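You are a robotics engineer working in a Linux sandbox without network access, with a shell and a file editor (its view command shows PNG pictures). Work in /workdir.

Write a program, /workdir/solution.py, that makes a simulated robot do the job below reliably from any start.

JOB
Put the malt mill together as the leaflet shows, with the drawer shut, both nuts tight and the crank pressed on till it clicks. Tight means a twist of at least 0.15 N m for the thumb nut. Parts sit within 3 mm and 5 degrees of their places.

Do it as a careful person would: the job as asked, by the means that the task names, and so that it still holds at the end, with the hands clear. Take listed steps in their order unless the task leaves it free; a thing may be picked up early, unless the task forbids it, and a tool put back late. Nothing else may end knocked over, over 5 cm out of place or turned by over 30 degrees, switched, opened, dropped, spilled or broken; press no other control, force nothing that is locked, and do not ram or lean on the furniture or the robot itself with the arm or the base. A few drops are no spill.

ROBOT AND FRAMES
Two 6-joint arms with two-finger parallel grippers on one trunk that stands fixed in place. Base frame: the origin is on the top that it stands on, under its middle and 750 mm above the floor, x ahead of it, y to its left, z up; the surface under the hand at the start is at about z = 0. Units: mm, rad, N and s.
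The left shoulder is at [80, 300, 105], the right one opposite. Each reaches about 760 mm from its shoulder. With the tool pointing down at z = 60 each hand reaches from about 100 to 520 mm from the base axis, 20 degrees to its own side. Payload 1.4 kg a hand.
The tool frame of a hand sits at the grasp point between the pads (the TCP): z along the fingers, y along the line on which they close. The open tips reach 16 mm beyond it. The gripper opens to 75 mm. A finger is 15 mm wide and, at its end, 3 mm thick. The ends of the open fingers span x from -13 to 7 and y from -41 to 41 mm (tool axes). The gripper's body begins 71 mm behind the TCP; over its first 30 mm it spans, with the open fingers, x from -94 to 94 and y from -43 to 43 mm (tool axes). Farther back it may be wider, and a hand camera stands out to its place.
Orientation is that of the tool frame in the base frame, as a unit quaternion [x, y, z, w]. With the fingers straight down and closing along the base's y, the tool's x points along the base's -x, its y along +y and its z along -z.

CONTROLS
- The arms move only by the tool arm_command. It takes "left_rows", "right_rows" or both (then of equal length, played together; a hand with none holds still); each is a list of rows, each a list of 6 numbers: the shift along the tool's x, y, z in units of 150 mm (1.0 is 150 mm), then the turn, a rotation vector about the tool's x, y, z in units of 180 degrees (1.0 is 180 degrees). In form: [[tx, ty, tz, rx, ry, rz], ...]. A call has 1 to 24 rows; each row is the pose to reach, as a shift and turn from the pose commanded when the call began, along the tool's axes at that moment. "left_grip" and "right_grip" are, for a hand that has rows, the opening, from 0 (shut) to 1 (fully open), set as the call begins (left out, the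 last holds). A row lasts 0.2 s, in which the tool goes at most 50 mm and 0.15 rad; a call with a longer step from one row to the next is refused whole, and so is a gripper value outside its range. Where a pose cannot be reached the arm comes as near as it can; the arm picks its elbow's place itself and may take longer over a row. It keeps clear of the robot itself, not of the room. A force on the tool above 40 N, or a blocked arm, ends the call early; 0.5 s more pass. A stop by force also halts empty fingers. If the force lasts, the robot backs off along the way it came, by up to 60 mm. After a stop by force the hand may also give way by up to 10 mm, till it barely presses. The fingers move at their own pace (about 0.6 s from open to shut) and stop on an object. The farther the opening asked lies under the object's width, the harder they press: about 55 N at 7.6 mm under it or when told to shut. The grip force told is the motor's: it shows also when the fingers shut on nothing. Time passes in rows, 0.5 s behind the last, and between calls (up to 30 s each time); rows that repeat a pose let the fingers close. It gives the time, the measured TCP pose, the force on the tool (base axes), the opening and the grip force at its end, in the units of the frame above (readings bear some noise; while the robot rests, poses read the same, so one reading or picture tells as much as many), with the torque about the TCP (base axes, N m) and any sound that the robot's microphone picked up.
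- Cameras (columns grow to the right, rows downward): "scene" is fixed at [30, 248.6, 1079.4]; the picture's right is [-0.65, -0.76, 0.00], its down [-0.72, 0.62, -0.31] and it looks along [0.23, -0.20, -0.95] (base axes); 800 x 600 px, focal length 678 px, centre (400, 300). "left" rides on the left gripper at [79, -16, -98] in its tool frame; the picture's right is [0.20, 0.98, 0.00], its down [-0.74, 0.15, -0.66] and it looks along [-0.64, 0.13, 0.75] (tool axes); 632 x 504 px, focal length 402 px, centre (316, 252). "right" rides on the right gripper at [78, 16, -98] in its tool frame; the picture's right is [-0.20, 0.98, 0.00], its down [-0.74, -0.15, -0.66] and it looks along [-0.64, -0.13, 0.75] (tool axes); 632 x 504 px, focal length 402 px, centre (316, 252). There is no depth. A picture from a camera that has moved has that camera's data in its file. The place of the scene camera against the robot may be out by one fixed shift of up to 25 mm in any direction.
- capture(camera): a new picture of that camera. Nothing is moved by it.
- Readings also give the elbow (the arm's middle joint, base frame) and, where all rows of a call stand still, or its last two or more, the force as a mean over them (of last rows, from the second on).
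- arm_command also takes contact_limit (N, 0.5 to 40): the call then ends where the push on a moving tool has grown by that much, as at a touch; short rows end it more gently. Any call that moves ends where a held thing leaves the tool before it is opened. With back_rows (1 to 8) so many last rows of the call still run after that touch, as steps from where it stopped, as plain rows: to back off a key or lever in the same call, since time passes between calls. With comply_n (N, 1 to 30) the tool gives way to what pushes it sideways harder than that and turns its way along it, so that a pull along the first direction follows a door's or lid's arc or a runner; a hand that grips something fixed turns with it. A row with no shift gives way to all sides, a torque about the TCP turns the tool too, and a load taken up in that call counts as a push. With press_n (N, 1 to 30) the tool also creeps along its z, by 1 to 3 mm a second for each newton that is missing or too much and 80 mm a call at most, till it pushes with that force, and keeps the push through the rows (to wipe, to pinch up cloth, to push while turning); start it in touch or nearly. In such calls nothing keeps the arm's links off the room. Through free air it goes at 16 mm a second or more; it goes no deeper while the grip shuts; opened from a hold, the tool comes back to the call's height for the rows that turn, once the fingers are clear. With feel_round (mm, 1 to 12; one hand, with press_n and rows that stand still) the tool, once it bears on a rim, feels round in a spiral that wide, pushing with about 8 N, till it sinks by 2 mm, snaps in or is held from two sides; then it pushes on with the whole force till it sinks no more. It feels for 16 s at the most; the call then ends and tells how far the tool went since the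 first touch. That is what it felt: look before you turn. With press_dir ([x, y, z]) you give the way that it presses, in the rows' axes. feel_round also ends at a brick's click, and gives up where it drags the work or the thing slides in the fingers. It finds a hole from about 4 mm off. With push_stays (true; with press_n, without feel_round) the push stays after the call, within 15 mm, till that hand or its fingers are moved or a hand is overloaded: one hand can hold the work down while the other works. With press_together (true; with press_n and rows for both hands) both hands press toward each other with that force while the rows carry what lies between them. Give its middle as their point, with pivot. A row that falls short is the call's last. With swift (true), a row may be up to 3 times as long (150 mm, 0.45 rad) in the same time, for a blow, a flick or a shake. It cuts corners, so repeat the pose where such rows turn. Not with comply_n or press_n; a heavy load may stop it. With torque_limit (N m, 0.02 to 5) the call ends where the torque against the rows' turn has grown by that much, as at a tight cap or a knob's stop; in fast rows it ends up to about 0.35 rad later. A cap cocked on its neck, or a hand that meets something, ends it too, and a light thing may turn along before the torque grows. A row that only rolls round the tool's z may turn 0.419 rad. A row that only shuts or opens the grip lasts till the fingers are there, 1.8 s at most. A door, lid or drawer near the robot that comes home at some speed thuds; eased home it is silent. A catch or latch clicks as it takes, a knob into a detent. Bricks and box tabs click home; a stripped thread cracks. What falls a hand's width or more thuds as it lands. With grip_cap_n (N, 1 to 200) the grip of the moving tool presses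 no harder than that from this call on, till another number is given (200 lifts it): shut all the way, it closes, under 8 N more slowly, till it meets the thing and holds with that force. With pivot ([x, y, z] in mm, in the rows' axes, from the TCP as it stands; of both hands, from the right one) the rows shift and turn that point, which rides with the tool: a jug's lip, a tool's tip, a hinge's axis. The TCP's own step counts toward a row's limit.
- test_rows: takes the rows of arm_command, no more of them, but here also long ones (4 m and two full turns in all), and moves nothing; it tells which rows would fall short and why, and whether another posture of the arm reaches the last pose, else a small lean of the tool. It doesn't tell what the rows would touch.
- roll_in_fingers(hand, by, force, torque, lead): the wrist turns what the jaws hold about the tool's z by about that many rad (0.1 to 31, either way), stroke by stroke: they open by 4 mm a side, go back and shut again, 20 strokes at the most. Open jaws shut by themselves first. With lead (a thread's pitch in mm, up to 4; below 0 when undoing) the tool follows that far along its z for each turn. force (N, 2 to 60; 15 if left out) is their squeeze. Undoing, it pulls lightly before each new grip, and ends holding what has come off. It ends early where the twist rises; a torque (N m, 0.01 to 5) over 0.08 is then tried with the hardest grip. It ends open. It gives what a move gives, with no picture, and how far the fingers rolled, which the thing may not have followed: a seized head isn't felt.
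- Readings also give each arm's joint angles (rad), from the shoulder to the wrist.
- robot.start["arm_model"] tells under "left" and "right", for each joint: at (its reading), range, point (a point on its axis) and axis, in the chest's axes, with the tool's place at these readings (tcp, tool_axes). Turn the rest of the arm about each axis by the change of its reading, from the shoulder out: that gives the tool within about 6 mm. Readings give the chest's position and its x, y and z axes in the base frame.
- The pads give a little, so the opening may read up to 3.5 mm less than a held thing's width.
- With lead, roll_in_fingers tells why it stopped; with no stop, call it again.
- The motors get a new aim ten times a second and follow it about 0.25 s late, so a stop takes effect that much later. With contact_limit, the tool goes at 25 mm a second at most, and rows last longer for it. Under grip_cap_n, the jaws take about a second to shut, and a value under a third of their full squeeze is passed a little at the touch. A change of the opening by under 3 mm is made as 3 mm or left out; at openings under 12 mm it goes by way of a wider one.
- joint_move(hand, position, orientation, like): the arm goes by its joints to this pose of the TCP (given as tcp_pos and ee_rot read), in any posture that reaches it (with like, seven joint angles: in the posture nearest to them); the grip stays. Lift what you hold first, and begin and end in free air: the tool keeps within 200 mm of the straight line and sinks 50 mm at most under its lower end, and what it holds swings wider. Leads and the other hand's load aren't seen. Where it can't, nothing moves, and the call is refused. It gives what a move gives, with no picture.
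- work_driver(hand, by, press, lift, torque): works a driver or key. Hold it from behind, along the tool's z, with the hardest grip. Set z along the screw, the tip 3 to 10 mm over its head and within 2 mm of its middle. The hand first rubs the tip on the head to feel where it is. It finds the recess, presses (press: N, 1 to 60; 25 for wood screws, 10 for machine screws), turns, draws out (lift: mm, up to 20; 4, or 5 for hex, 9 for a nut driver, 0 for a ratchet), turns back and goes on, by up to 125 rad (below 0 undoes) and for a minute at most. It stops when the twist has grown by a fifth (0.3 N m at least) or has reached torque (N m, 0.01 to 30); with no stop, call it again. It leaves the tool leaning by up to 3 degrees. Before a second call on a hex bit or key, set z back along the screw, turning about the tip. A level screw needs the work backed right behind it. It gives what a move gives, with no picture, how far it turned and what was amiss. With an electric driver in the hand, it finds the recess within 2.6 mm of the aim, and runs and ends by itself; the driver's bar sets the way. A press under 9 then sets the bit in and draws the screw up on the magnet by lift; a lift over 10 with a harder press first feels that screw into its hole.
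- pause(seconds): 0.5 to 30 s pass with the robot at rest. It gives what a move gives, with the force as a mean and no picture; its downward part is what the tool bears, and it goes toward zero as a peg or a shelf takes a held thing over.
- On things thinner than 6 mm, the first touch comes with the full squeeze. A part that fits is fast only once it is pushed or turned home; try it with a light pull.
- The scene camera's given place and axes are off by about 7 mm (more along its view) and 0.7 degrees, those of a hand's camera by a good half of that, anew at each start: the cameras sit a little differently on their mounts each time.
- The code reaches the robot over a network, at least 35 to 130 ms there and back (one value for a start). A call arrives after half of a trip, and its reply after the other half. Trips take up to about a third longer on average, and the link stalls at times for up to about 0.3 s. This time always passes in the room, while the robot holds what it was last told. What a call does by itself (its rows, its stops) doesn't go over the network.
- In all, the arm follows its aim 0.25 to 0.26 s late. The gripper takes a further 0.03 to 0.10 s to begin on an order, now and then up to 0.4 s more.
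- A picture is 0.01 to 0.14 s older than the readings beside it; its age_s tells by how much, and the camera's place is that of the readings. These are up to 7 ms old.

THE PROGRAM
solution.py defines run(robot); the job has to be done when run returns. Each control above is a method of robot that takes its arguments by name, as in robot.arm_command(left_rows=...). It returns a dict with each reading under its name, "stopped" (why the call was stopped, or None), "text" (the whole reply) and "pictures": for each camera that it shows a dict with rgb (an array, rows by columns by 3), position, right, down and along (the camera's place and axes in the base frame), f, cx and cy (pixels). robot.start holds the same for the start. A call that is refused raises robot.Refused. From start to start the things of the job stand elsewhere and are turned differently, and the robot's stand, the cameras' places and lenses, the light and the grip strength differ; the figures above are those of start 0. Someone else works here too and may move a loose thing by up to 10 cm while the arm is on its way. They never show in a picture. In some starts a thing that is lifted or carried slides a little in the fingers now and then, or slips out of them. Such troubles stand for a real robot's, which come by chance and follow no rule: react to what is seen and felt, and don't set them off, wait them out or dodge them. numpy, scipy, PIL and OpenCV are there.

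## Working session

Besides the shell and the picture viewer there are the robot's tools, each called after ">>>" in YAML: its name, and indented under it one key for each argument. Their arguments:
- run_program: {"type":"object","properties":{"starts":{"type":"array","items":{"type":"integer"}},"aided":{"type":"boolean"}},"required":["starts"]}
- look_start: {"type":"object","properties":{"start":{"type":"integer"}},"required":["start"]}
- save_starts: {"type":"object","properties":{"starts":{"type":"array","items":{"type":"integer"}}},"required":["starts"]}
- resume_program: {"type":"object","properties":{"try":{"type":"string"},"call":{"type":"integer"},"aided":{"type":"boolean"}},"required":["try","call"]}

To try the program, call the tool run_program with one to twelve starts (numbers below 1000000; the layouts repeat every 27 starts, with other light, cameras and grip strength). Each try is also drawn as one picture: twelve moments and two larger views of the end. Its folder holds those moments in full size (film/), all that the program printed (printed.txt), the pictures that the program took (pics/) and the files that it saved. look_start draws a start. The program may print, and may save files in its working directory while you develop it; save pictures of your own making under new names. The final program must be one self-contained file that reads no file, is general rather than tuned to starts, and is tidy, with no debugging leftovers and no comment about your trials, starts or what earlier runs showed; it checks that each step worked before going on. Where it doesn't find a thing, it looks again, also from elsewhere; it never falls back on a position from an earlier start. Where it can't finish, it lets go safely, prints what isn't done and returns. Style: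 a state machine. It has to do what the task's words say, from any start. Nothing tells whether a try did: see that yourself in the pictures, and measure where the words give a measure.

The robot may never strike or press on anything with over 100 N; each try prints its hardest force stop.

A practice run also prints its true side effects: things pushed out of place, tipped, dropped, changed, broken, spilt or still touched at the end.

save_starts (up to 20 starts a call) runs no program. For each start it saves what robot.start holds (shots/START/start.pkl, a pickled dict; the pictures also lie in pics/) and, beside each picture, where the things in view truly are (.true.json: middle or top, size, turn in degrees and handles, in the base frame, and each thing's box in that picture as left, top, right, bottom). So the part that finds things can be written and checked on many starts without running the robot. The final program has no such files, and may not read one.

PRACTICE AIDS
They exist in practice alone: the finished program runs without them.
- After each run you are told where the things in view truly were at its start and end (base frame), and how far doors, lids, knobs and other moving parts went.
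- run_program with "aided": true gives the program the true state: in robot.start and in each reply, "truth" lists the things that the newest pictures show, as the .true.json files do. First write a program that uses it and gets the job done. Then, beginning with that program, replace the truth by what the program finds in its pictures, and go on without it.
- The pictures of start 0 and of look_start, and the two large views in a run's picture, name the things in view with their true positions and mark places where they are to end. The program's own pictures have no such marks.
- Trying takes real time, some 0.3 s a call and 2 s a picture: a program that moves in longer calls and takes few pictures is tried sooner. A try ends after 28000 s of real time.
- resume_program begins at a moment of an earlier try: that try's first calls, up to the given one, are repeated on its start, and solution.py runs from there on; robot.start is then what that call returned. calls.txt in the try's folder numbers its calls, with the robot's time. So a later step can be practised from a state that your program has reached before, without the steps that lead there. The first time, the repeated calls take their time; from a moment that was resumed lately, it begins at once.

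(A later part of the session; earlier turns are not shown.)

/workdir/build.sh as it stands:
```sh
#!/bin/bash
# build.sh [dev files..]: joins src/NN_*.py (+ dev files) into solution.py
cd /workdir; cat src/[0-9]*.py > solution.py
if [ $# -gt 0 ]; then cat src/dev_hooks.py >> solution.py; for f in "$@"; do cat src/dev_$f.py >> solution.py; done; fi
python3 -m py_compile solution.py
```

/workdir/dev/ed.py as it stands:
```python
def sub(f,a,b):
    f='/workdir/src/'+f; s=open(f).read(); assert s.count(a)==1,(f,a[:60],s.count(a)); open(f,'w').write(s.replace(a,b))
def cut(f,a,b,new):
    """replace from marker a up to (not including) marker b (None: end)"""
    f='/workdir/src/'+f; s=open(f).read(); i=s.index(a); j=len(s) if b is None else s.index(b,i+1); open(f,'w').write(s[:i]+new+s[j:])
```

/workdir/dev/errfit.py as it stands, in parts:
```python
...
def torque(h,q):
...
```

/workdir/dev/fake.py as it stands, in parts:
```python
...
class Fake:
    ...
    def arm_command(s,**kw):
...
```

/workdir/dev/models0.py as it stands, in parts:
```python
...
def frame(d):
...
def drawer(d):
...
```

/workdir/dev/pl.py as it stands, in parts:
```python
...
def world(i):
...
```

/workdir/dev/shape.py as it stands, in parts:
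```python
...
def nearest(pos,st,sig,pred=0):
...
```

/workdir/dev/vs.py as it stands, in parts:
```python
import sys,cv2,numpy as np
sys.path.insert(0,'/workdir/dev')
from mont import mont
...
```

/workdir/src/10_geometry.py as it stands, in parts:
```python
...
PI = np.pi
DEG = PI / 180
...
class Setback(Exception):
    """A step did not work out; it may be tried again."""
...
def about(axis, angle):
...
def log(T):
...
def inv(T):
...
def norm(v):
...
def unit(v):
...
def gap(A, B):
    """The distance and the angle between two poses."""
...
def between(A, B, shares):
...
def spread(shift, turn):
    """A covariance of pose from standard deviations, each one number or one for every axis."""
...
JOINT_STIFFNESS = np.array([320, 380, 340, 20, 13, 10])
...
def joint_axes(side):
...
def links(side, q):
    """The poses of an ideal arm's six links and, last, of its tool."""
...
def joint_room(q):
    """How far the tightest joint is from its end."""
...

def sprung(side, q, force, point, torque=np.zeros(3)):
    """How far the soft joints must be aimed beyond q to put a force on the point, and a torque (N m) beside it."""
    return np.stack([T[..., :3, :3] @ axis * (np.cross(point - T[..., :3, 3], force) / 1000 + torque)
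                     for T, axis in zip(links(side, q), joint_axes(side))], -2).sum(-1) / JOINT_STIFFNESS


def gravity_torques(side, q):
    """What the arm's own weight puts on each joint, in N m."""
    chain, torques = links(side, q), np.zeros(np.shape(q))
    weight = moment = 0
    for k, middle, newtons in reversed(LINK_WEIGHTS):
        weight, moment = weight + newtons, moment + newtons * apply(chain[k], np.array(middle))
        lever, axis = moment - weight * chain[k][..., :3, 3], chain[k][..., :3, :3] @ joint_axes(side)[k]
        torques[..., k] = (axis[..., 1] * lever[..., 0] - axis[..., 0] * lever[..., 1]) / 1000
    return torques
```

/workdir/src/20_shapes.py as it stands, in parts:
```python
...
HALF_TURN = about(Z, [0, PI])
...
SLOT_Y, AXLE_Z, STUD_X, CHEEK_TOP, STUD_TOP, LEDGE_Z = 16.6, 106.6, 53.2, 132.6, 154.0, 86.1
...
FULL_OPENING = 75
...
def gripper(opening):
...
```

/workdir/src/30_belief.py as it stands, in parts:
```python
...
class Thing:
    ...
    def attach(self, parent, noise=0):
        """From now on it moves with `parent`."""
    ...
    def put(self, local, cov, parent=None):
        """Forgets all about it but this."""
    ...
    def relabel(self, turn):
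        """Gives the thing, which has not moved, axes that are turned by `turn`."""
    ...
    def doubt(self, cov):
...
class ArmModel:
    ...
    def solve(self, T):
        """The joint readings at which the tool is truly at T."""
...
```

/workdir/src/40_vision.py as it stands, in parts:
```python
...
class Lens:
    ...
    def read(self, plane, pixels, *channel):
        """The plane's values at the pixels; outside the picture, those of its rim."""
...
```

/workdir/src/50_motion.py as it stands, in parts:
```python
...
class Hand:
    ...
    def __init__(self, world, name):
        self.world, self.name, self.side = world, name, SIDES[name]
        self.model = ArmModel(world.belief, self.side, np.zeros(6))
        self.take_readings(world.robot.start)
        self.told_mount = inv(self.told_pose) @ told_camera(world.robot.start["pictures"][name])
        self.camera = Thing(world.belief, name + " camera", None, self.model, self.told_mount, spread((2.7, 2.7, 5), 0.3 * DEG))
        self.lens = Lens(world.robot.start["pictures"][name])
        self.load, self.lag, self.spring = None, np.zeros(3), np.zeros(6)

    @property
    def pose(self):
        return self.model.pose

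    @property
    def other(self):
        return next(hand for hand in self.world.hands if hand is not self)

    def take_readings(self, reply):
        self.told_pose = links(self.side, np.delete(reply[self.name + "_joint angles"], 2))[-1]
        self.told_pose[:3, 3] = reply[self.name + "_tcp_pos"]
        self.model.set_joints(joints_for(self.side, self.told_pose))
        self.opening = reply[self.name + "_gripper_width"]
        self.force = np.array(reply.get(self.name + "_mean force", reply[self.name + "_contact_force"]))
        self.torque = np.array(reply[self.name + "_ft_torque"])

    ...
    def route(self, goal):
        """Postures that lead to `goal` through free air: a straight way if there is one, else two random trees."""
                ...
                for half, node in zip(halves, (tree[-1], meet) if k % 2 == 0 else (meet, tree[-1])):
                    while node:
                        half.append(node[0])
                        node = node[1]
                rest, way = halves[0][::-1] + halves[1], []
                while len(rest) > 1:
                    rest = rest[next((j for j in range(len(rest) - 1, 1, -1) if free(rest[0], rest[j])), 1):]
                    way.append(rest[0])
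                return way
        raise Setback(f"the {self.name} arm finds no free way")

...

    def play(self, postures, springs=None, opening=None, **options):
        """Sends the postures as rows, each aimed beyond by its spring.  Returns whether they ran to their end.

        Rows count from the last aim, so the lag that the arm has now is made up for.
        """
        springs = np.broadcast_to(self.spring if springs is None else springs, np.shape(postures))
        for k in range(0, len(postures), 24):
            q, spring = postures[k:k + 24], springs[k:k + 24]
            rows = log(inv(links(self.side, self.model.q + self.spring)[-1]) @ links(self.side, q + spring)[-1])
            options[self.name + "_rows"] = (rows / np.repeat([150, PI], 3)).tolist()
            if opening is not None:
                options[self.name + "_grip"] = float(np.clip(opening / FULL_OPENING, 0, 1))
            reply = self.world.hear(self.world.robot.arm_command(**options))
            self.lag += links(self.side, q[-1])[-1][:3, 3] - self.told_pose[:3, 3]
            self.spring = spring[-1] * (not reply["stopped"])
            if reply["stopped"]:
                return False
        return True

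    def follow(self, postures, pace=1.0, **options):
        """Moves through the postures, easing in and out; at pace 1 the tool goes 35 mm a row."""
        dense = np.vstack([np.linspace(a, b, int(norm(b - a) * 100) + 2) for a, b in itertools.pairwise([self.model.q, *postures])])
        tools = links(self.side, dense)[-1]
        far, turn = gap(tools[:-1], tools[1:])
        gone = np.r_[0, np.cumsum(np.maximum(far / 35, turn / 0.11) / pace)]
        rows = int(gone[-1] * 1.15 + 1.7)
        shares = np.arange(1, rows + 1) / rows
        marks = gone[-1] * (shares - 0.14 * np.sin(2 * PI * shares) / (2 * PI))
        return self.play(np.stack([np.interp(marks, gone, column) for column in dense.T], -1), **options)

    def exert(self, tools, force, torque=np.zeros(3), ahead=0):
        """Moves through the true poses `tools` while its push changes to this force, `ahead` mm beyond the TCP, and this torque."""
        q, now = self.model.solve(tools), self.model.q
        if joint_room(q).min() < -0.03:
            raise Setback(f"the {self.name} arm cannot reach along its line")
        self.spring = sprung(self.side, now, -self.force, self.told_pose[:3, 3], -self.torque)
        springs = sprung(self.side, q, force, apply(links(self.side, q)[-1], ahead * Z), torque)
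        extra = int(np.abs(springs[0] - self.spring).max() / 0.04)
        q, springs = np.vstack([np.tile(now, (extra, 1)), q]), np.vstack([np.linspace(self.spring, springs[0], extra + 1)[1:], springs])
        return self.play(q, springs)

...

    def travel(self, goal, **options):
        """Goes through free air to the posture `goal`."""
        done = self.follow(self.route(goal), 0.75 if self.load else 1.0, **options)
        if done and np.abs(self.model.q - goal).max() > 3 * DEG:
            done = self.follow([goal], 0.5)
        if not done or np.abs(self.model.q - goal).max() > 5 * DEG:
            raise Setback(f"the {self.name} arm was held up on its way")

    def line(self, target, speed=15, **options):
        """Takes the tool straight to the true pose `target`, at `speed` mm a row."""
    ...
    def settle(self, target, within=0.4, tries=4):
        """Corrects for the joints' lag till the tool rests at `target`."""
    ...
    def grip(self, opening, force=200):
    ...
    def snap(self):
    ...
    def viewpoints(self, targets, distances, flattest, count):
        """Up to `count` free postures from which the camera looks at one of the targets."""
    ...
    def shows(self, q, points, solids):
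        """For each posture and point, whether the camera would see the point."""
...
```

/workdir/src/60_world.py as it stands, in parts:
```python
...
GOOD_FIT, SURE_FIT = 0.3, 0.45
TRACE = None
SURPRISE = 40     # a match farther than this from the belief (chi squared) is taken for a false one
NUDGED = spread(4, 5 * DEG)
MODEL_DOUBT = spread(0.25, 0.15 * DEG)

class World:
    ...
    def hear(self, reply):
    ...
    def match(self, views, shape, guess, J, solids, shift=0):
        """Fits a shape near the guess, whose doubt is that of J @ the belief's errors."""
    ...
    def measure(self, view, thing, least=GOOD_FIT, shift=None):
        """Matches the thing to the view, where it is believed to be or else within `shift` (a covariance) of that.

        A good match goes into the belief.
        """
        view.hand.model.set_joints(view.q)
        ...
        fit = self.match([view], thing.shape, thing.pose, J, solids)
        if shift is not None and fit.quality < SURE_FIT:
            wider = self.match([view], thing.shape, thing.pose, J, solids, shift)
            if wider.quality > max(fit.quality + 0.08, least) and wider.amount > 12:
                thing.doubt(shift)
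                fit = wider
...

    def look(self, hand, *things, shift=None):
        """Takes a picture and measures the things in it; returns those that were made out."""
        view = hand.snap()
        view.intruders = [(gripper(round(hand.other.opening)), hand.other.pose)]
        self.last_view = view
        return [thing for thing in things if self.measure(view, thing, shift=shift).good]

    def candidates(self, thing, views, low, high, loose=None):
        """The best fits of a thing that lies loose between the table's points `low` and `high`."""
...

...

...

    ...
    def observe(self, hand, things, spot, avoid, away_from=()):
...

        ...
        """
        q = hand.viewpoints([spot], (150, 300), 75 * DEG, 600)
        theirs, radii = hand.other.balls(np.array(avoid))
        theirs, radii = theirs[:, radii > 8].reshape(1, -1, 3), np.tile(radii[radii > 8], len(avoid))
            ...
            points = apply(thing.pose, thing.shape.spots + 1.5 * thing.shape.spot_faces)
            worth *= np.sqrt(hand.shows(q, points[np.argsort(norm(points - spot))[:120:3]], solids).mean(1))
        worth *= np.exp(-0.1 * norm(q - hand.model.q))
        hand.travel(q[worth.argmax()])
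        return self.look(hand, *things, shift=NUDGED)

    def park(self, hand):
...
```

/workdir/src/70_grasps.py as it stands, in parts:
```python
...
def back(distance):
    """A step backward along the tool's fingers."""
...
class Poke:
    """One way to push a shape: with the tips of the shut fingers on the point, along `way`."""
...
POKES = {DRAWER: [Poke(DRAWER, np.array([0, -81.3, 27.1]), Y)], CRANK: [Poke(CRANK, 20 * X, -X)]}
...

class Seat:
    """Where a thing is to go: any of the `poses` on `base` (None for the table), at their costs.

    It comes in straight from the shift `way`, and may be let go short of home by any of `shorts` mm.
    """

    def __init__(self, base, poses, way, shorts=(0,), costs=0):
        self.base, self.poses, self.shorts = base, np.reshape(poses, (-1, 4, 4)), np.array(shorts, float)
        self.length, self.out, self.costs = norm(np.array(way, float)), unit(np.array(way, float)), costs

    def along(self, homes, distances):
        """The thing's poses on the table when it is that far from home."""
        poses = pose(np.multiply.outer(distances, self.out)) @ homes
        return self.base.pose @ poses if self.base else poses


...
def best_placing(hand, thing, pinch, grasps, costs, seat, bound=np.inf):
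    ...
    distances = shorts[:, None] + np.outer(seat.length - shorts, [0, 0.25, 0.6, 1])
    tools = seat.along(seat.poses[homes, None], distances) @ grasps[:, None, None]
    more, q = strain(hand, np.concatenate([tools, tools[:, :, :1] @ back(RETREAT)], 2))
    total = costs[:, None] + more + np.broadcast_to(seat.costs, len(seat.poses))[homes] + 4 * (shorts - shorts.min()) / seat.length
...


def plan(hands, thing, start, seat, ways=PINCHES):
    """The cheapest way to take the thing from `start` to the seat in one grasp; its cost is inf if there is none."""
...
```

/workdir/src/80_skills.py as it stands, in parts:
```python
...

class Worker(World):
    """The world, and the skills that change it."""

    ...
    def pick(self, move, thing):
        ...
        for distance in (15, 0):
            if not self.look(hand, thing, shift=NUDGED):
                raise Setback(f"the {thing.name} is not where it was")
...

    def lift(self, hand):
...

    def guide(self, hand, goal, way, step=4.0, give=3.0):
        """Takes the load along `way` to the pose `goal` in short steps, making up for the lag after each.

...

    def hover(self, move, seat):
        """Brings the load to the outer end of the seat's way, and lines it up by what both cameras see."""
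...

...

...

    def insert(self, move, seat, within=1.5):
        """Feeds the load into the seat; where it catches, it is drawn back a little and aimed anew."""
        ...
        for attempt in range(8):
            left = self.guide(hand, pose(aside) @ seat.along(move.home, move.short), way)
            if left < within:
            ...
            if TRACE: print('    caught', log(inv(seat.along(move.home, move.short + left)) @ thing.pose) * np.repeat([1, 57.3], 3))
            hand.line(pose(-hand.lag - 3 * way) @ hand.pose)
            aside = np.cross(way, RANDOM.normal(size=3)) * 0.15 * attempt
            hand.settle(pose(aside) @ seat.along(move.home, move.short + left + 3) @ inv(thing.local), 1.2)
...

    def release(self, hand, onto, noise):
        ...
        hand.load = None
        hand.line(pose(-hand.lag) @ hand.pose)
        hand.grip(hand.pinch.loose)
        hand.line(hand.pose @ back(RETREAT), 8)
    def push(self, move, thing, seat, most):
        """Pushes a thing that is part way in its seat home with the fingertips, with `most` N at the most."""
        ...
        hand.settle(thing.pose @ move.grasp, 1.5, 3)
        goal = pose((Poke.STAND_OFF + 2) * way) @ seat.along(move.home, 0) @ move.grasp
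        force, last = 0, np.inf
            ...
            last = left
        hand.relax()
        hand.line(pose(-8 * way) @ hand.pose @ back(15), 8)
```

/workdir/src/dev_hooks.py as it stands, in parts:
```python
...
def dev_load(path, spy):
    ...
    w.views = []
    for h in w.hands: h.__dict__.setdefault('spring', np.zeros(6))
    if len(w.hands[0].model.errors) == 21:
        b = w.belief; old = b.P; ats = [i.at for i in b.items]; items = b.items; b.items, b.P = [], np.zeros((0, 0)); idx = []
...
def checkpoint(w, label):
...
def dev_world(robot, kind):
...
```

View /workdir/m0.png

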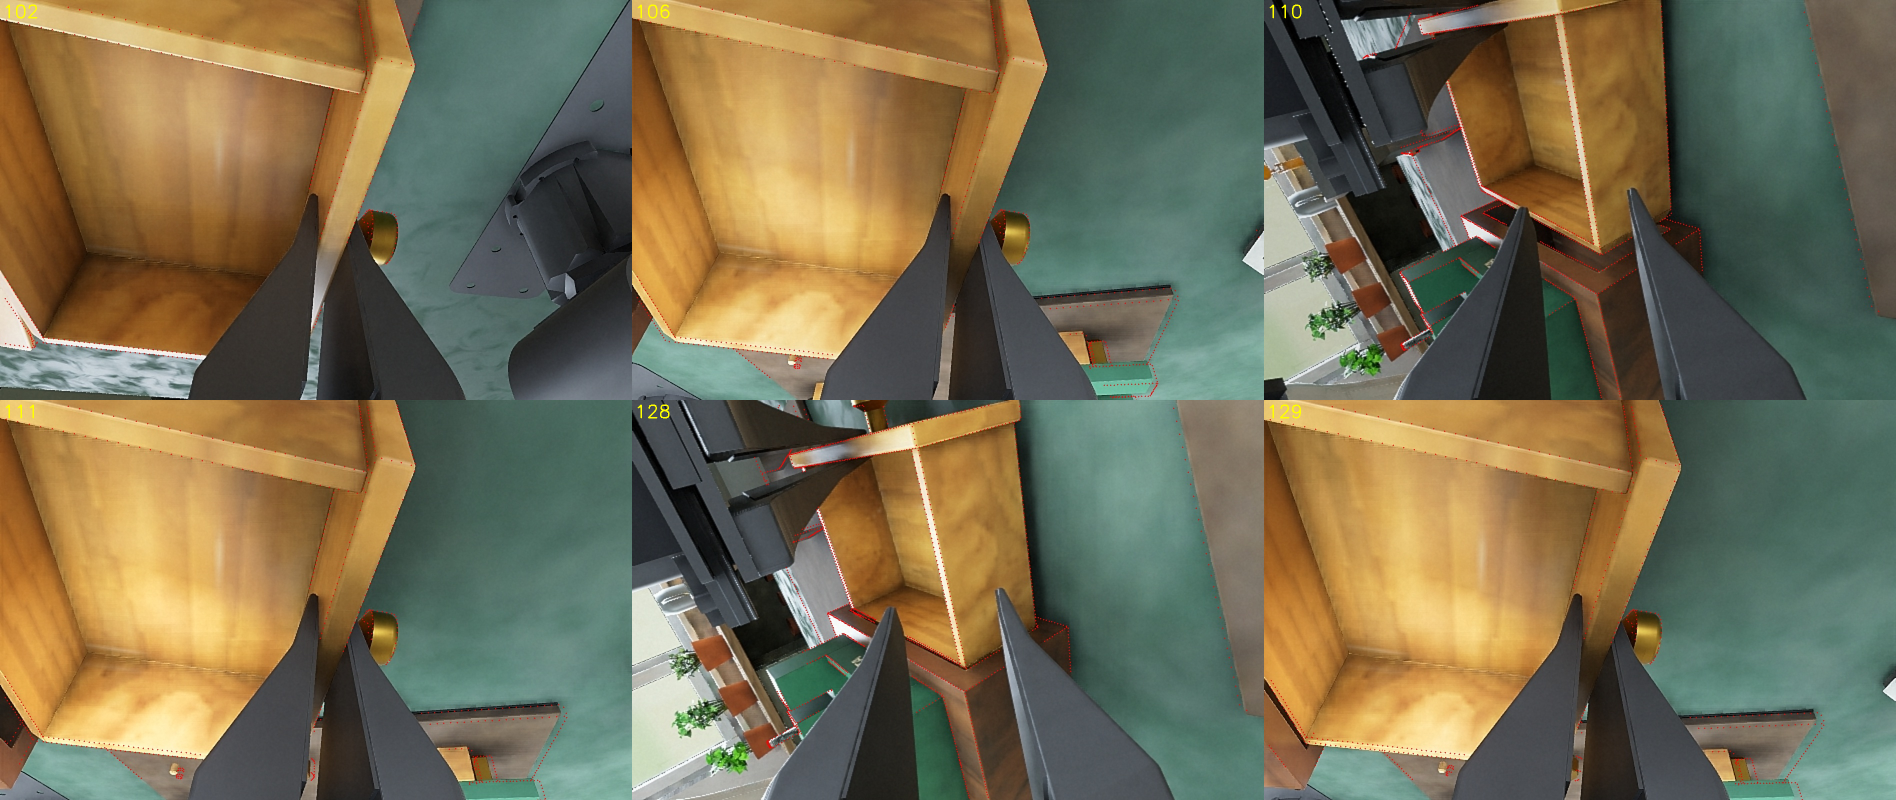

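```bash
cd /workdir; cat > /tmp/e1.py <<'E'
import sys; sys.path.insert(0,'/workdir/dev')
from ed import *
W='src/60_world.py'; G='src/70_grasps.py'; K='src/80_skills.py'
sub(W,'''NUDGED = spread(4, 5 * DEG)
''','''NUDGED, SLID = spread(4, 5 * DEG), spread((4, 4, 0), (0, 0, 4 * DEG))
''')
sub(W,'''        if shift is not None and fit.quality < SURE_FIT:
            wider = self.match([view], thing.shape, thing.pose, J, solids, shift)
            if wider.quality > max(fit.quality + 0.08, least) and wider.amount > 12:
''','''        if shift is not None and fit.quality < SURE_FIT:
            wider = self.match([view], thing.shape, thing.pose, J, solids, shift)
            if wider.quality > max(fit.quality + 0.1, least) and wider.amount > 8 + 0.55 * thing.shape.radius:
''')
cut(W,'    def look(self, hand','    def candidates','''    def look(self, hand, *things, shift=None):
        """Takes a picture and measures the things in it, which may have been nudged; returns those that were made out."""
        view = hand.snap()
        view.intruders = [(gripper(round(hand.other.opening)), hand.other.pose)]
        usual = [SLID if thing in self.standing else NUDGED for thing in things]
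        return [thing for thing, nudge in zip(things, usual) if self.measure(view, thing, shift=nudge if shift is None else shift).good]

''')
cut(W,'        q = hand.viewpoints([spot], (150, 300)','        theirs, radii = hand.other.balls','''        q = hand.viewpoints([spot], (150, 330), 70 * DEG, 600)
''')
sub(W,'''            worth *= np.sqrt(hand.shows(q, points[np.argsort(norm(points - spot))[:120:3]], solids).mean(1))
''','''            nearest = np.argsort(norm(points - spot))
            worth *= np.sqrt(hand.shows(q, points[nearest[:120:4]], solids).mean(1) * hand.shows(q, points[nearest[::16]], solids).mean(1))
''')
sub(W,'return self.look(hand, *things, shift=NUDGED)','return self.look(hand, *things)')
cut(G,'class Seat:','    def along','''class Seat:
    """Where a thing is to go: any of the `poses` on `base` (None for the table), at their costs.

    It comes in straight from the shift `way`, and may be let go short of home by any of `shorts` mm.
    `detours` are further poses, in its own axes at home, through which the hand must be able to take it.
    """

    def __init__(self, base, poses, way, shorts=(0,), costs=0, detours=()):
        self.base, self.poses, self.shorts = base, np.reshape(poses, (-1, 4, 4)), np.array(shorts, float)
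        self.length, self.out, self.costs = norm(np.array(way, float)), unit(np.array(way, float)), costs
        self.detours = np.reshape(detours, (-1, 4, 4))

''')
sub(G,'''    tools = seat.along(seat.poses[homes, None], distances) @ grasps[:, None, None]
''','''    path = [seat.along(seat.poses[homes, None], distances), seat.along(seat.poses[homes, None], 0) @ seat.detours]
    tools = np.concatenate(path, 1) @ grasps[:, None, None]
''')
s=open(K).read().replace(', shift=NUDGED','')
open(K,'w').write(s)
s=open(K).read()
s+='''
    def enter_drawer(self, move, seat):
        """Leads the drawer in by an upper back corner, rests that in the mouth's corner and swings the rest in after it."""
        hand = move.hand

        def postures(*stages):
            return hand.model.solve(self.frame.pose @ np.array([drawer_at_mouth(*stage) for stage in stages]) @ inv(self.drawer.local))

        hand.settle(self.frame.pose @ drawer_at_mouth(4, -6, 4, 1) @ inv(self.drawer.local), 1.2)
        hand.follow(postures((4, 7, 4, 1), (-4, 7, -1, 1), (-5, 9, -2.5, 0.5), (-5, 13, -3, 0), (-4, 20, -2, 0), (1.4, 30, 1, 0)), 0.12)
        way = self.frame.pose[:3, 1]
        for _ in range(3):
            left = (seat.along(move.home, move.short)[:3, 3] - self.drawer.pose[:3, 3]) @ way
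            if TRACE: print('      left %.1f' % left, log(inv(seat.along(move.home, move.short + left)) @ self.drawer.pose) * np.repeat([1, 57.3], 3), 'F', hand.force.round())
            if left < 4:
                return
            hand.line(pose(min(left, 10) * way) @ hand.pose, 4)
        if left > 14:
            raise Setback("the drawer does not go in")
'''
s=s.replace('''class Worker(World):''','''def drawer_at_mouth(side_gap, depth, top_gap, skew):
    """The drawer's pose on the frame, given by how an upper back corner stands in the mouth and how far that corner leads."""
    return pose((71.5 - side_gap, depth - 60, 60.4 - top_gap), skew * np.array([-12, 0, 8]) * DEG) @ pose((-70.1, -54.3, -51.1))


class Worker(World):''')
open(K,'w').write(s)
E
python3 /tmp/e1.py; cat > src/dev_a.py <<'E'
def tr(r, n): return [(t['centre'], t['yaw'], t['tilt']) for t in r.now if n in t['name']]
def err(t, home): return log(inv(home) @ t.local) * np.repeat([1, 57.3], 3)
def run(robot):
    w, resumed = dev_world(robot, Worker); f = w.frame; t = w.drawer
    for h in w.hands: h.line(h.pose @ back(30)) if h.pose[2, 3] < 150 else 0
    f.doubt(SLID)
    home = pose((0, -9.7, 8.3))
    seat = Seat(f, home, (0, -122, 0), [45, 55, 65, 75], detours=inv(home) @ drawer_at_mouth(4, -6, 4, 1))
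    m = plan(w.hands, t, t.pose, seat); print(t.name, m.cost, m.hand.name, m.grasp[:3, 3], m.short)
    w.park(m.hand.other)
    w.pick(m, t); w.lift(m.hand); print(m.hand.force)
    w.hover(m, seat); checkpoint(w, 'hover'); w.enter_drawer(m, seat)
    w.release(m.hand, f, spread(1, .01)); w.look(m.hand.other, f, t); print(err(t, m.home))
    checkpoint(w, t.name)
    seat = Seat(f, pose((0, -9.7, 7.4)), (0, -m.short, 0))
    m = plan(w.hands, t, t.pose, seat, POKES); print(m.cost, m.hand.name, m.grasp[:3, 2:].T)
    w.park(m.hand.other); w.push(m, t, seat, 12)
    t.put(m.home, spread((1, 3, .5), .01), f); w.look(m.hand, f, t); print(err(t, m.home))
    checkpoint(w, 'shut')
E
./build.sh a
```

```text
Traceback (most recent call last):
  File "/tmp/e1.py", line 4, in <module>
    sub(W,'''NUDGED = spread(4, 5 * DEG)
    ~~~^^^^^^^^^^^^^^^^^^^^^^^^^^^^^^^^^
  File "/workdir/dev/ed.py", line 2, in sub
    f='/workdir/src/'+f; s=open(f).read(); assert s.count(a)==1,(f,a[:60],s.count(a)); open(f,'w').write(s.replace(a,b))
                           ~~~~^^^
FileNotFoundError: [Errno 2] No such file or directory: '/workdir/src/src/60_world.py'
```

>>> resume_program:
  try: "026_start0"
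  call: 89
  aided: true

```text
start 0: the program crashed; ended at 176 s after 1 calls; force stops 0; side effects: malt frame is still touched; picture: runs/028_start0/film.png
truly, at the start (base frame, mm): malt mill frame middle [344.0, 25.0, 77.0], turned 21.0 degrees; short roller middle [265.0, -267.0, 30.0], turned -90.0 degrees; drive roller middle [288.0, -332.0, 30.0], turned -90.0 degrees; bearing cap middle [440.0, -200.0, 28.0], turned -90.0 degrees; bearing cap middle [440.0, -255.0, 28.0], turned -90.0 degrees; mill hopper middle [404.0, 217.0, 80.0], turned -94.0 degrees; hopper lid middle [450.0, 407.0, 36.0], turned -103.0 degrees; grist drawer middle [244.0, 274.0, 36.0], turned -94.0 degrees; thumb nut middle [395.0, -145.0, 9.0], turned 5.0 degrees; thumb nut middle [333.0, -191.0, 16.0], turned -26.0 degrees; mill crank middle [442.0, -344.0, 19.0], turned 0.0 degrees; roller board middle [350.0, -275.0, 20.0], turned -90.0 degrees; hopper board middle [329.0, 298.0, 9.0], turned -94.0 degrees; malt mill leaflet middle [639.0, 73.0, 133.0], turned -94.0 degrees
truly, at the end (base frame, mm): malt mill frame middle [203.0, 29.0, 77.0], turned 69.0 degrees; short roller middle [265.0, -267.0, 30.0], turned -90.0 degrees; drive roller middle [288.0, -332.0, 30.0], turned -90.0 degrees; bearing cap middle [440.0, -200.0, 28.0], turned -90.0 degrees; bearing cap middle [440.0, -255.0, 28.0], turned -90.0 degrees; mill hopper middle [404.0, 217.0, 80.0], turned -94.0 degrees; hopper lid middle [450.0, 407.0, 36.0], turned -103.0 degrees; grist drawer middle [244.0, 274.0, 36.0], turned -94.0 degrees; thumb nut middle [395.0, -145.0, 9.0], turned 5.0 degrees; mill crank middle [442.0, -344.0, 19.0], turned 0.0 degrees; roller board middle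 [350.0, -275.0, 20.0], turned -90.0 degrees; hopper board middle [329.0, 298.0, 9.0], turned -94.0 degrees; malt mill leaflet middle [639.0, 73.0, 133.0], turned -94.0 degrees
resumed /workdir/runs/026_start0/ck_89_174.60.pkl 0.4
Traceback (most recent call last):
  File "solution.py", line 1737, in run
    f.doubt(SLID)
            ^^^^
NameError: name 'SLID' is not defined. Did you mean: 'LID'?
```

```bash
cd /workdir; cat > dev/ed.py <<'E'
import os
def _p(f): return '/workdir/src/'+os.path.basename(f)
def sub(f,a,b):
    f=_p(f); s=open(f).read(); assert s.count(a)==1,(f,a[:60],s.count(a)); open(f,'w').write(s.replace(a,b))
def cut(f,a,b,new):
    f=_p(f); s=open(f).read(); assert s.count(a)==1,(f,a[:60],s.count(a)); i=s.index(a); j=len(s) if b is None else s.index(b,i+1); open(f,'w').write(s[:i]+new+s[j:])
def add(f,new):
    open(_p(f),'a').write(new)
M='50_motion.py'; W='60_world.py'; G='70_grasps.py'; K='80_skills.py'; J='90_job.py'; V='40_vision.py'; B='30_belief.py'; S='20_shapes.py'; H='dev_hooks.py'
E
python3 /tmp/e1.py && ./build.sh a && echo ok
```

```text
ok
```

>>> resume_program:
  try: "026_start0"
  call: 89
  aided: true

```text
start 0: the program ran to its end; ended at 275 s after 60 calls; force stops 0; side effects: none; picture: runs/029_start0/film.png
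truly, at the start (base frame, mm): malt mill frame middle [344.0, 25.0, 77.0], turned 21.0 degrees; short roller middle [265.0, -267.0, 30.0], turned -90.0 degrees; drive roller middle [288.0, -332.0, 30.0], turned -90.0 degrees; bearing cap middle [440.0, -200.0, 28.0], turned -90.0 degrees; bearing cap middle [440.0, -255.0, 28.0], turned -90.0 degrees; mill hopper middle [404.0, 217.0, 80.0], turned -94.0 degrees; hopper lid middle [450.0, 407.0, 36.0], turned -103.0 degrees; grist drawer middle [244.0, 274.0, 36.0], turned -94.0 degrees; thumb nut middle [395.0, -145.0, 9.0], turned 5.0 degrees; thumb nut middle [333.0, -191.0, 16.0], turned -26.0 degrees; mill crank middle [442.0, -344.0, 19.0], turned 0.0 degrees; roller board middle [350.0, -275.0, 20.0], turned -90.0 degrees; hopper board middle [329.0, 298.0, 9.0], turned -94.0 degrees; malt mill leaflet middle [639.0, 73.0, 133.0], turned -94.0 degrees
truly, at the end (base frame, mm): malt mill frame middle [205.0, 23.0, 77.0], turned 73.0 degrees; short roller middle [265.0, -267.0, 30.0], turned -90.0 degrees; drive roller middle [288.0, -332.0, 30.0], turned -90.0 degrees; bearing cap middle [440.0, -200.0, 28.0], turned -90.0 degrees; bearing cap middle [440.0, -255.0, 28.0], turned -90.0 degrees; mill hopper middle [404.0, 217.0, 80.0], turned -94.0 degrees; hopper lid middle [450.0, 407.0, 36.0], turned -103.0 degrees; grist drawer middle [227.0, 16.0, 38.0], turned 73.0 degrees; thumb nut middle [395.0, -145.0, 9.0], turned 5.0 degrees; thumb nut middle [333.0, -191.0, 16.0], turned -26.0 degrees; mill crank middle [442.0, -344.0, 19.0], turned 0.0 degrees; roller board middle [350.0, -275.0, 20.0], turned -90.0 degrees; hopper board middle [329.0, 298.0, 9.0], turned -94.0 degrees; malt mill leaflet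 middle [639.0, 73.0, 133.0], turned -94.0 degrees
resumed /workdir/runs/026_start0/ck_89_174.60.pkl 0.4
drawer 1.7988498609882595 left [ 15.4 -54.2  47. ] 55.0
   gripped drawer 7.5 7.9
[-0.2  1.4 -2.5]
    see 104 l frame q 0.00 a 0 slack 8.2 [ 0.3  0.5  0.3  0.1  0.  -0.6] BAD
    see 104 l drawer q 0.27 a 164 slack 0.8 [ 0.3  0.2 -0.2  0.2  0.1 -0.1] BAD
    see 107 r frame q 0.62 a 132 slack 8.3 [-1.  -5.4  1.7 -0.  -0.5  3.5] 
    see 107 r drawer q 0.59 a 181 slack 12.2 [ 3.5  0.7 -3.6 -0.3 -3.   0.3] 
    see 108 l frame q 0.64 a 7 slack 3.0 [-0.4 -0.9 -0.  -0.   0.   0.1] BAD
== CK hover call 113 t 222 real 48
      left 20.6 [-1.4  0.   1.9 -0.2  0.7 -0.2] F [ 5. -3.  6.]
      left 12.8 [-0.8 -0.   2.1 -0.9  0.6 -0.4] F [ 4. -4.  8.]
      left 3.3 [-0.8  0.   2.3 -0.8  0.5 -0.4] F [ 4. -3.  7.]
    see 123 r drawer q 0.58 a 146 slack 3.0 [ 0.6  1.7 -2.2  2.7 -0.5  0.8] 
[ -0.2 -56.6   0.1   1.8   0.1   0.4]
== CK drawer call 124 t 241 real 68
3.077583583674085 right [[  0.3   0.3  -0.9]
 [ -4.5 -94.9  41.3]]
    see 129 r frame q 0.39 a 52 slack 1.9 [ 0.1  1.2  0.6  0.   0.2 -0.1] 
      left 65.3 off [ 0.4  1.1 -5.5] 2.4 F [-0.  0. -0.] [ 0.1 -0.2  0.2]
      left 57.9 off [0.1 0.3 0.8] 0.3 F [ 1. -1. -0.] [0.3 0.1 0. ]
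      left 51.1 off [-0.3 -0.9 -0.4] 0.5 F [3. 1. 0.] [-0.1  0.   0.2]
      left 43.3 off [0.8 2.6 0.7] 0.7 F [3. 0. 0.] [-0.1  0.   0.1]
      left 34.3 off [1.3 4.3 0.5] 1.2 F [ 3.  1. -1.] [ 0.  -0.2  0.1]
      left 26.4 off [1.3 4.2 0. ] 1.2 F [3. 2. 1.] [-0.1  0.1  0.2]
      left 19.2 off [1.8 5.6 2.1] 1.7 F [4. 2. 0.] [-0.3  0.2  0.2]
      left 10.3 off [2.  6.3 1.2] 1.7 F [3. 1. 1.] [-0.3  0.2  0.6]
      left 6.0 off [1.6 5.1 2. ] 1.7 F [2. 2. 0.] [ 0.2  0.1 -0.2]
      left 3.3 off [1.6 5.  1.2] 1.5 F [ 3.  2. -0.] [-0.3  0.2 -0.1]
      left 2.8 off [1.6 5.1 0.6] 1.6 F [ 3. -1.  2.] [0.  0.1 0.5]
      left 1.5 off [1.4 4.5 1.1] 1.4 F [ 5. -0.  1.] [-0.2 -0.3 -0.1]
      left -0.0 off [1.3 4.  0.9] 1.2 F [ 8. -2.  1.] [ 0.  -0.3  0.3]
[ 0.6 -0.9  0.5 -0.2 -0.2  0.1]
== CK shut call 149 t 275 real 95
```

```bash
cd /workdir
cat > /tmp/e1.py <<'E'
import sys; sys.path.insert(0,'/workdir/dev')
from ed import *
sub(M,'self.load, self.lag, self.spring = None, np.zeros(3), np.zeros(6)','self.load, self.spring = None, np.zeros(6)')
sub(M,'''    def take_readings(self''','''    @property
    def lag(self):
        """How far the TCP trails its aim."""
        return (links(self.side, self.model.q + self.spring)[-1] - links(self.side, self.model.q)[-1])[:3, 3]

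    def take_readings(self''')
cut(M,'    def play(self','    def follow(','''    def play(self, postures, springs=None, opening=None, **options):
        """Sends the postures as rows.  Returns whether they ran to their end.

        The soft joints trail their aim by `self.spring`.  Each posture is aimed beyond by as much,
        which makes up for it, or else by its own one of the `springs`.
        """
        aims = postures + (self.spring if springs is None else springs)
        for k in range(0, len(aims), 24):
            rows = log(inv(links(self.side, self.model.q + self.spring)[-1]) @ links(self.side, aims[k:k + 24])[-1])
            options[self.name + "_rows"] = (rows / np.repeat([150, PI], 3)).tolist()
            if opening is not None:
                options[self.name + "_grip"] = float(np.clip(opening / FULL_OPENING, 0, 1))
            stopped = self.world.hear(self.world.robot.arm_command(**options))["stopped"]
            self.spring = (aims[k:k + 24][-1] - self.model.q) * (not stopped)
            if stopped:
                return False
        return True

''')
cut(M,'    def exert(','    def travel(','''    def exert(self, tools, force, torque=np.zeros(3)):
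        """Moves through the true poses `tools`, after changing the push that it feels to this force and torque."""
        q, now = self.model.solve(tools), self.model.q
        if joint_room(q).min() < -0.03:
            raise Setback(f"the {self.name} arm cannot reach along its line")
        self.spring = sprung(self.side, now, -self.force, -self.torque)
        springs = sprung(self.side, q, force, torque)
        extra = int(np.abs(springs[0] - self.spring).max() / 0.03)
        return self.play(np.vstack([np.tile(now, (extra, 1)), q]), np.vstack([np.linspace(self.spring, springs[0], extra + 1)[1:], springs]))

    def relax(self):
        """Takes back the push that it has built up."""
        springs = np.linspace(self.spring, 0, int(np.abs(self.spring).max() / 0.03) + 2)[1:]
        self.play(np.tile(self.model.q, (len(springs), 1)), springs)

''')
sub(M,'''        done = self.follow(self.route(goal), 0.75''','''        if joint_room(goal) < -0.01:
            raise Setback(f"the {self.name} arm cannot reach where it is to go")
        self.spring = np.zeros(6)
        done = self.follow(self.route(goal), 0.75''')
cut('10_geometry.py','def sprung(','def gravity_torques','''def sprung(side, q, force, torque):
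    """How far the soft joints must be aimed beyond q for the TCP to push with this force and torque (N m)."""
    chain = links(side, q)
    return np.stack([T[..., :3, :3] @ axis * (np.cross((chain[-1] - T)[..., :3, 3], force) / 1000 + torque)
                     for T, axis in zip(chain, joint_axes(side))], -2).sum(-1) / JOINT_STIFFNESS


''')
cut(K,'    def guide(','    def hover(','''    def guide(self, hand, goal, way, step=4.0, give=np.inf, most=np.inf):
        """Takes the tool along `way` to the pose `goal` in short steps, making up for the lag after each.

        It stops where it trails by `give` mm or pushes with `most` N, and returns how far it is short of the goal.
        """
        hand.spring = np.zeros(6)
        for _ in range(60):
            left = (goal[:3, 3] - hand.pose[:3, 3]) @ way
            if TRACE: print('      left %.1f' % left, 'off', hand.pose[:3, 3] - goal[:3, 3] + left * way, '%.1f' % (gap(goal, hand.pose)[1] / DEG), 'lag', hand.lag, 'F', hand.force.round())
            if left < 0.4 or hand.lag @ way > give or -hand.force @ way > most:
                break
            aim = pose(-way * max(left - step, 0)) @ goal
            if not hand.line(between(pose(way * min(left, step)) @ hand.pose, aim, 0.6)):
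                break
        return (goal[:3, 3] - hand.pose[:3, 3]) @ way

''')
sub(K,'left = self.guide(hand, pose(aside) @ seat.along(move.home, move.short), way)','left = self.guide(hand, pose(aside) @ seat.along(move.home, move.short) @ inv(thing.local), way, give=3 + 3 * norm(way[:2]))')
sub(K,'''            hand.line(pose(-hand.lag - 3 * way) @ hand.pose)
''','''            hand.relax()
            hand.line(pose(-3 * way) @ hand.pose)
''')
sub(K,'''        hand.line(pose(-hand.lag) @ hand.pose)
''','''        hand.relax()
''')
cut(K,'        goal = pose((Poke.STAND_OFF + 2)','    def enter_drawer','''        self.guide(hand, pose((Poke.STAND_OFF + 4) * way) @ seat.along(move.home, 0) @ move.grasp, way, 6, most=most)
        hand.relax()
        hand.line(pose(-8 * way) @ hand.pose @ back(15), 8)

''')
add(K,'''
    def screw(self, move):
        """Turns the held nut down its stud, stroke by stroke, till it is tight."""
        hand, nut = move.hand, move.hand.load
        axis = self.frame.pose @ move.home
        middle = inv(axis) @ hand.pose

        def stroke(tool, angle, sink, **options):
            shares = np.linspace(0, 1, 13)[1:]
            tools = axis @ pose(np.outer(shares, -sink * Z), np.outer(shares, angle * Z)) @ inv(axis) @ tool
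            return hand.follow(hand.model.solve(tools), 1.2, **options)

        angle = SWEEP
        for k in range(int(os.environ.get('N', 12))):
            z = hand.pose[2, 3]
            free = stroke(hand.pose, -angle, 1, torque_limit=0.25)
            print(k, free, 'z %.1f %.1f' % (z, hand.pose[2, 3]), hand.force.round(), hand.torque * 10, round(hand.opening, 1), [t['centre'] for t in self.robot.now if 'nut' in t['name'] and t['centre'][2] > 100])
            if not free:
                break
            if hand.load:
                nut.attach(self.frame)
                hand.load = None
            hand.grip(hand.pinch.width + 8)
            here = inv(axis) @ hand.pose
            stroke(hand.pose, (SWEEP - log(here @ inv(middle))[5]), 0)
            nut.doubt(spread((0.1, 0.1, 0.5), 0.003))
            self.look(hand, self.frame, nut); print('     nut', nut.local[:3, 3], nut.local[:2, 2] * 57)
            hand.settle(pose((nut.local[2, 3] - move.home[2, 3]) * Z) @ axis @ about(Z, SWEEP) @ move.grasp, 1.2, 2)
            hand.grip(0, 25)
            angle = 2 * SWEEP
''')
sub(K,'def drawer_at_mouth','''SWEEP = 55 * DEG


def drawer_at_mouth''')
sub(H,"    for h in w.hands: h.__dict__.setdefault('spring', np.zeros(6))\n","    for h in w.hands: h.__dict__.pop('lag', 0)\n")
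cut(H,"    if len(w.hands[0].model.errors) == 21","    return w\ndef checkpoint","")
add(H,'''def tr(r, n): return [(t['centre'], t['yaw'], t['tilt']) for t in r.now if n in t['name']]
def err(t, home): return log(inv(home) @ t.local) * np.repeat([1, 57.3], 3)
def lean(T): return round(np.degrees(np.arccos(-T[2, 2])))
''')
E
python3 /tmp/e1.py; cat > src/dev_a.py <<'E'
def run(robot):
    w, resumed = dev_world(robot, Worker); f = w.frame
    spins = about(X, np.arange(-2, 3) * PI / 12)
    jobs = [(w.rollers[0], Seat(f, pose((0, -SLOT_Y, AXLE_Z)) @ spins, (0, 0, 46), [0, 6, 11, 15, 18, 21])),
            (w.rollers[1], Seat(f, pose((0, SLOT_Y, AXLE_Z)) @ HALF_TURN[:, None] @ spins, (0, 0, 46), [0, 6, 11, 15, 18, 21])),
            *[(c, Seat(f, pose((x, 0, CHEEK_TOP)) @ HALF_TURN, (0, 0, 26), [0, 3, 6])) for c, x in zip(w.caps, (STUD_X, -STUD_X))]]
    for t, seat in jobs:
        if t.parent is f: continue
        if t.shape.spin is X: t.relabel(about(X, np.arctan2(-t.pose[2, 1], t.pose[2, 2])))
        m = plan(w.hands, t, t.pose, seat); print(t.name, m.cost, m.hand.name, m.grasp[:3, 3], m.short)
        w.park(m.hand.other)
        w.pick(m, t); w.lift(m.hand)
        w.hover(m, seat); w.insert(m, seat)
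        w.release(m.hand, f, spread(1, .01)); t.put(m.home, spread(.7, .01), f); w.look(m.hand, f, t); print(err(t, m.home))
    checkpoint(w, 'caps')
E
./build.sh a
```

```text
(no output)
```

>>> resume_program:
  try: "029_start0"
  call: 149
  aided: true

```text
start 0: the program crashed; ended at 275 s after 0 calls; force stops 0; side effects: none; picture: runs/030_start0/film.png
truly, at the start (base frame, mm): malt mill frame middle [344.0, 25.0, 77.0], turned 21.0 degrees; short roller middle [265.0, -267.0, 30.0], turned -90.0 degrees; drive roller middle [288.0, -332.0, 30.0], turned -90.0 degrees; bearing cap middle [440.0, -200.0, 28.0], turned -90.0 degrees; bearing cap middle [440.0, -255.0, 28.0], turned -90.0 degrees; mill hopper middle [404.0, 217.0, 80.0], turned -94.0 degrees; hopper lid middle [450.0, 407.0, 36.0], turned -103.0 degrees; grist drawer middle [244.0, 274.0, 36.0], turned -94.0 degrees; thumb nut middle [395.0, -145.0, 9.0], turned 5.0 degrees; thumb nut middle [333.0, -191.0, 16.0], turned -26.0 degrees; mill crank middle [442.0, -344.0, 19.0], turned 0.0 degrees; roller board middle [350.0, -275.0, 20.0], turned -90.0 degrees; hopper board middle [329.0, 298.0, 9.0], turned -94.0 degrees; malt mill leaflet middle [639.0, 73.0, 133.0], turned -94.0 degrees
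truly, at the end (base frame, mm): malt mill frame middle [205.0, 23.0, 77.0], turned 73.0 degrees; short roller middle [265.0, -267.0, 30.0], turned -90.0 degrees; drive roller middle [288.0, -332.0, 30.0], turned -90.0 degrees; bearing cap middle [440.0, -255.0, 28.0], turned -90.0 degrees; mill hopper middle [404.0, 217.0, 80.0], turned -94.0 degrees; hopper lid middle [450.0, 407.0, 36.0], turned -103.0 degrees; grist drawer middle [334.0, -11.0, 28.0], turned 77.0 degrees; thumb nut middle [395.0, -145.0, 9.0], turned 5.0 degrees; thumb nut middle [333.0, -191.0, 16.0], turned -26.0 degrees; mill crank middle [442.0, -344.0, 19.0], turned 0.0 degrees; roller board middle [350.0, -275.0, 20.0], turned -90.0 degrees; hopper board middle [329.0, 298.0, 9.0], turned -94.0 degrees; malt mill leaflet middle [639.0, 73.0, 133.0], turned -94.0 degrees
Traceback (most recent call last):
  File "solution.py", line 1787, in run
    w, resumed = dev_world(robot, Worker); f = w.frame
                 ~~~~~~~~~^^^^^^^^^^^^^^^
  File "solution.py", line 1768, in dev_world
    f = min(found)[2]; w = dev_load(f, spy); w.hear(robot.start); print('resumed', f, round(min(found)[0], 1)); return w, True
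        ~~~^^^^^^^
ValueError: min() iterable argument is empty
```

```bash
cd /workdir; ls runs/029_start0 | grep ck; tail -3 runs/029_start0/calls.txt | cut -c1-200; sed -n '87,92p' runs/029_start0/calls.txt | cut -c1-200; wc -l runs/030_start0/calls.txt; tail -3 runs/030_start0/calls.txt | cut -c1-200;  sed -n '87,92p' runs/030_start0/calls.txt | cut -c1-200; diff <(cut -c1-60 runs/029_start0/calls.txt) <(cut -c1-60 runs/030_start0/calls.txt) | head -20
```

```text
ck_113_221.90.pkl
ck_124_241.30.pkl
ck_149_275.10.pkl
147 273.6 s arm_command
148 273.8 s capture
149 275.1 s pause
87 173.1 s arm_command
88 173.2 s capture
89 174.6 s pause
90 175.8 s arm_command
91 180.1 s arm_command
92 181.3 s arm_command
149 runs/030_start0/calls.txt
147 273.8 s arm_command
148 273.9 s capture
149 275.2 s pause
87 173.1 s arm_command
88 173.2 s capture
89 174.6 s pause
90 175.8 s arm_command
91 180.1 s arm_command
92 181.3 s arm_command
111,130c111,130
< 111 219.9 s arm_command
< 112 220.8 s arm_command
< 113 221.9 s pause
< 114 223.9 s arm_command
< 115 224.9 s arm_command
< 116 230.3 s arm_command
< 117 233.1 s arm_command
< 118 234.5 s arm_command
< 119 236.0 s arm_command
< 120 237.0 s arm_command
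< 121 238.2 s arm_command
< 122 239.8 s arm_command
< 123 240.0 s capture
< 124 241.3 s pause
< 125 246.8 s arm_command
< 126 250.3 s arm_command
< 127 250.4 s capture
< 128 252.3 s arm_command
< 129 252.4 s capture
```

View /workdir/runs/030_start0/film.png

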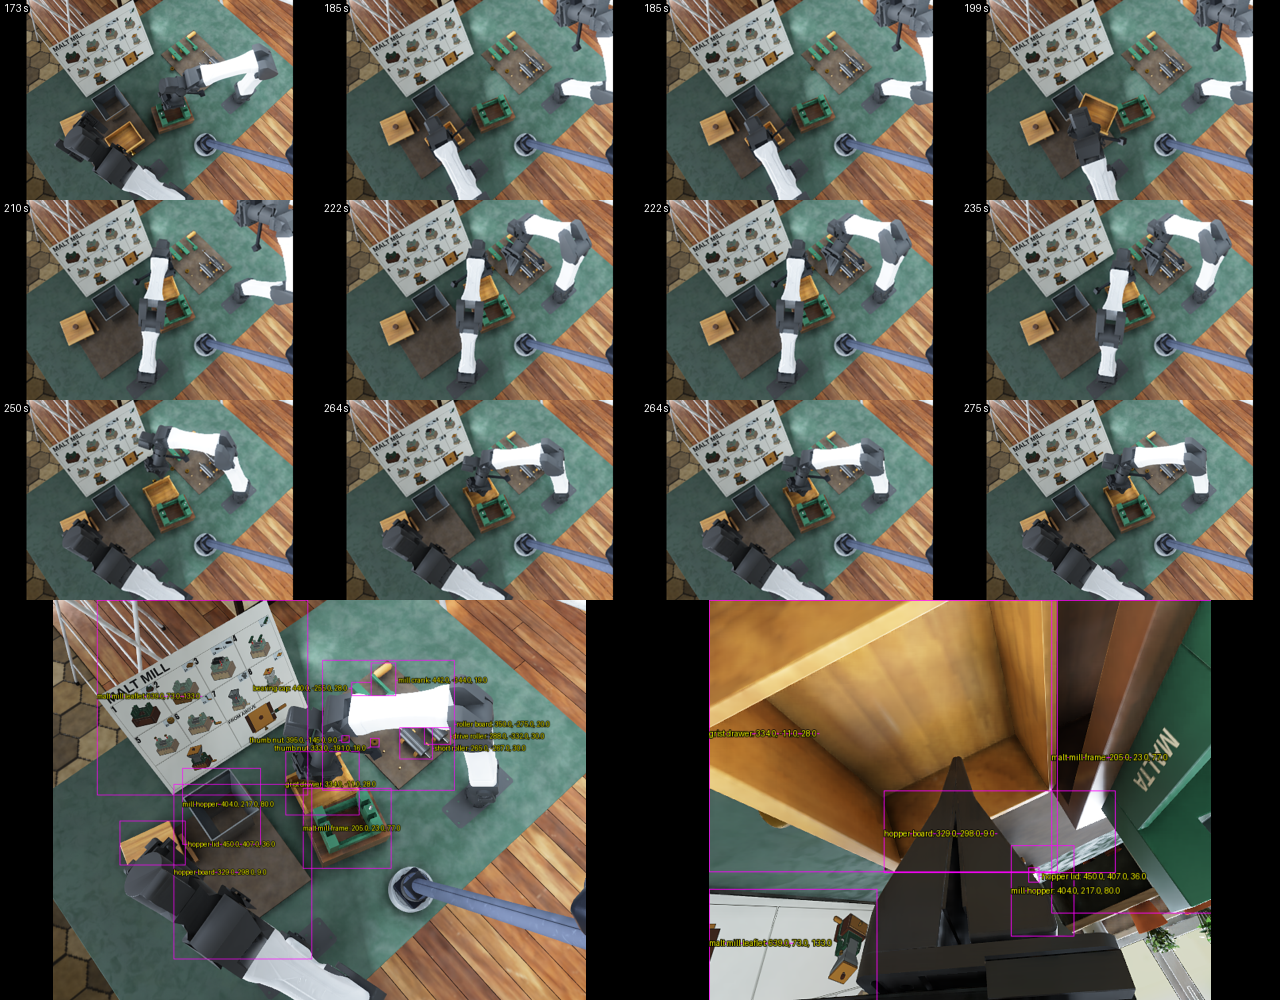

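```bash
cd /workdir; cat > /tmp/e1.py <<'E'
import sys; sys.path.insert(0,'/workdir/dev')
from ed import *
sub(H,"< 0.06:","< 1.5:")
E
python3 /tmp/e1.py; cat > src/dev_a.py <<'E'
def run(robot):
    w, resumed = dev_world(robot, Worker); f = w.frame
    if robot.start['t'] < 180:
        h = w.hands[1]; h.grip(40); h.line(pose(50 * Z) @ h.pose, 6); f.doubt(SLID); w.look(h, f)
    spins = about(X, np.arange(-2, 3) * PI / 12)
    jobs = [(w.rollers[0], Seat(f, pose((0, -SLOT_Y, AXLE_Z)) @ spins, (0, 0, 46), [0, 6, 11, 15, 18, 21])),
            (w.rollers[1], Seat(f, pose((0, SLOT_Y, AXLE_Z)) @ HALF_TURN[:, None] @ spins, (0, 0, 46), [0, 6, 11, 15, 18, 21])),
            *[(c, Seat(f, pose((x, 0, CHEEK_TOP)) @ HALF_TURN, (0, 0, 26), [0, 3, 6])) for c, x in zip(w.caps, (STUD_X, -STUD_X))]]
    for t, seat in jobs:
        if t.parent is f: continue
        if t.shape.spin is X: t.relabel(about(X, np.arctan2(-t.pose[2, 1], t.pose[2, 2])))
        m = plan(w.hands, t, t.pose, seat); print(t.name, m.cost, m.hand.name, m.grasp[:3, 3], m.short)
        w.park(m.hand.other)
        w.pick(m, t); w.lift(m.hand)
        w.hover(m, seat); w.insert(m, seat)
        w.release(m.hand, f, spread(1, .01)); t.put(m.home, spread(.7, .01), f); w.look(m.hand, f, t); print(err(t, m.home))
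    checkpoint(w, 'caps')
    for t, x in zip(w.nuts, (-STUD_X, STUD_X)):
        seat = Seat(f, pose((x, 0, 152.2)) @ about(Z, np.arange(24) * PI / 12), (0, 0, 19), [8], detours=about(Z, [-SWEEP, SWEEP]))
        m = plan(w.hands, t, t.pose, seat); print(t.name, m.cost, m.hand.name, m.grasp[:3, 3], lean(t.pose @ m.grasp))
        w.park(m.hand.other)
        w.pick(m, t); w.lift(m.hand)
        w.hover(m, seat); w.insert(m, seat, 3); checkpoint(w, 'nut on'); w.screw(m); break
E
./build.sh a
```

```text
(no output)
```

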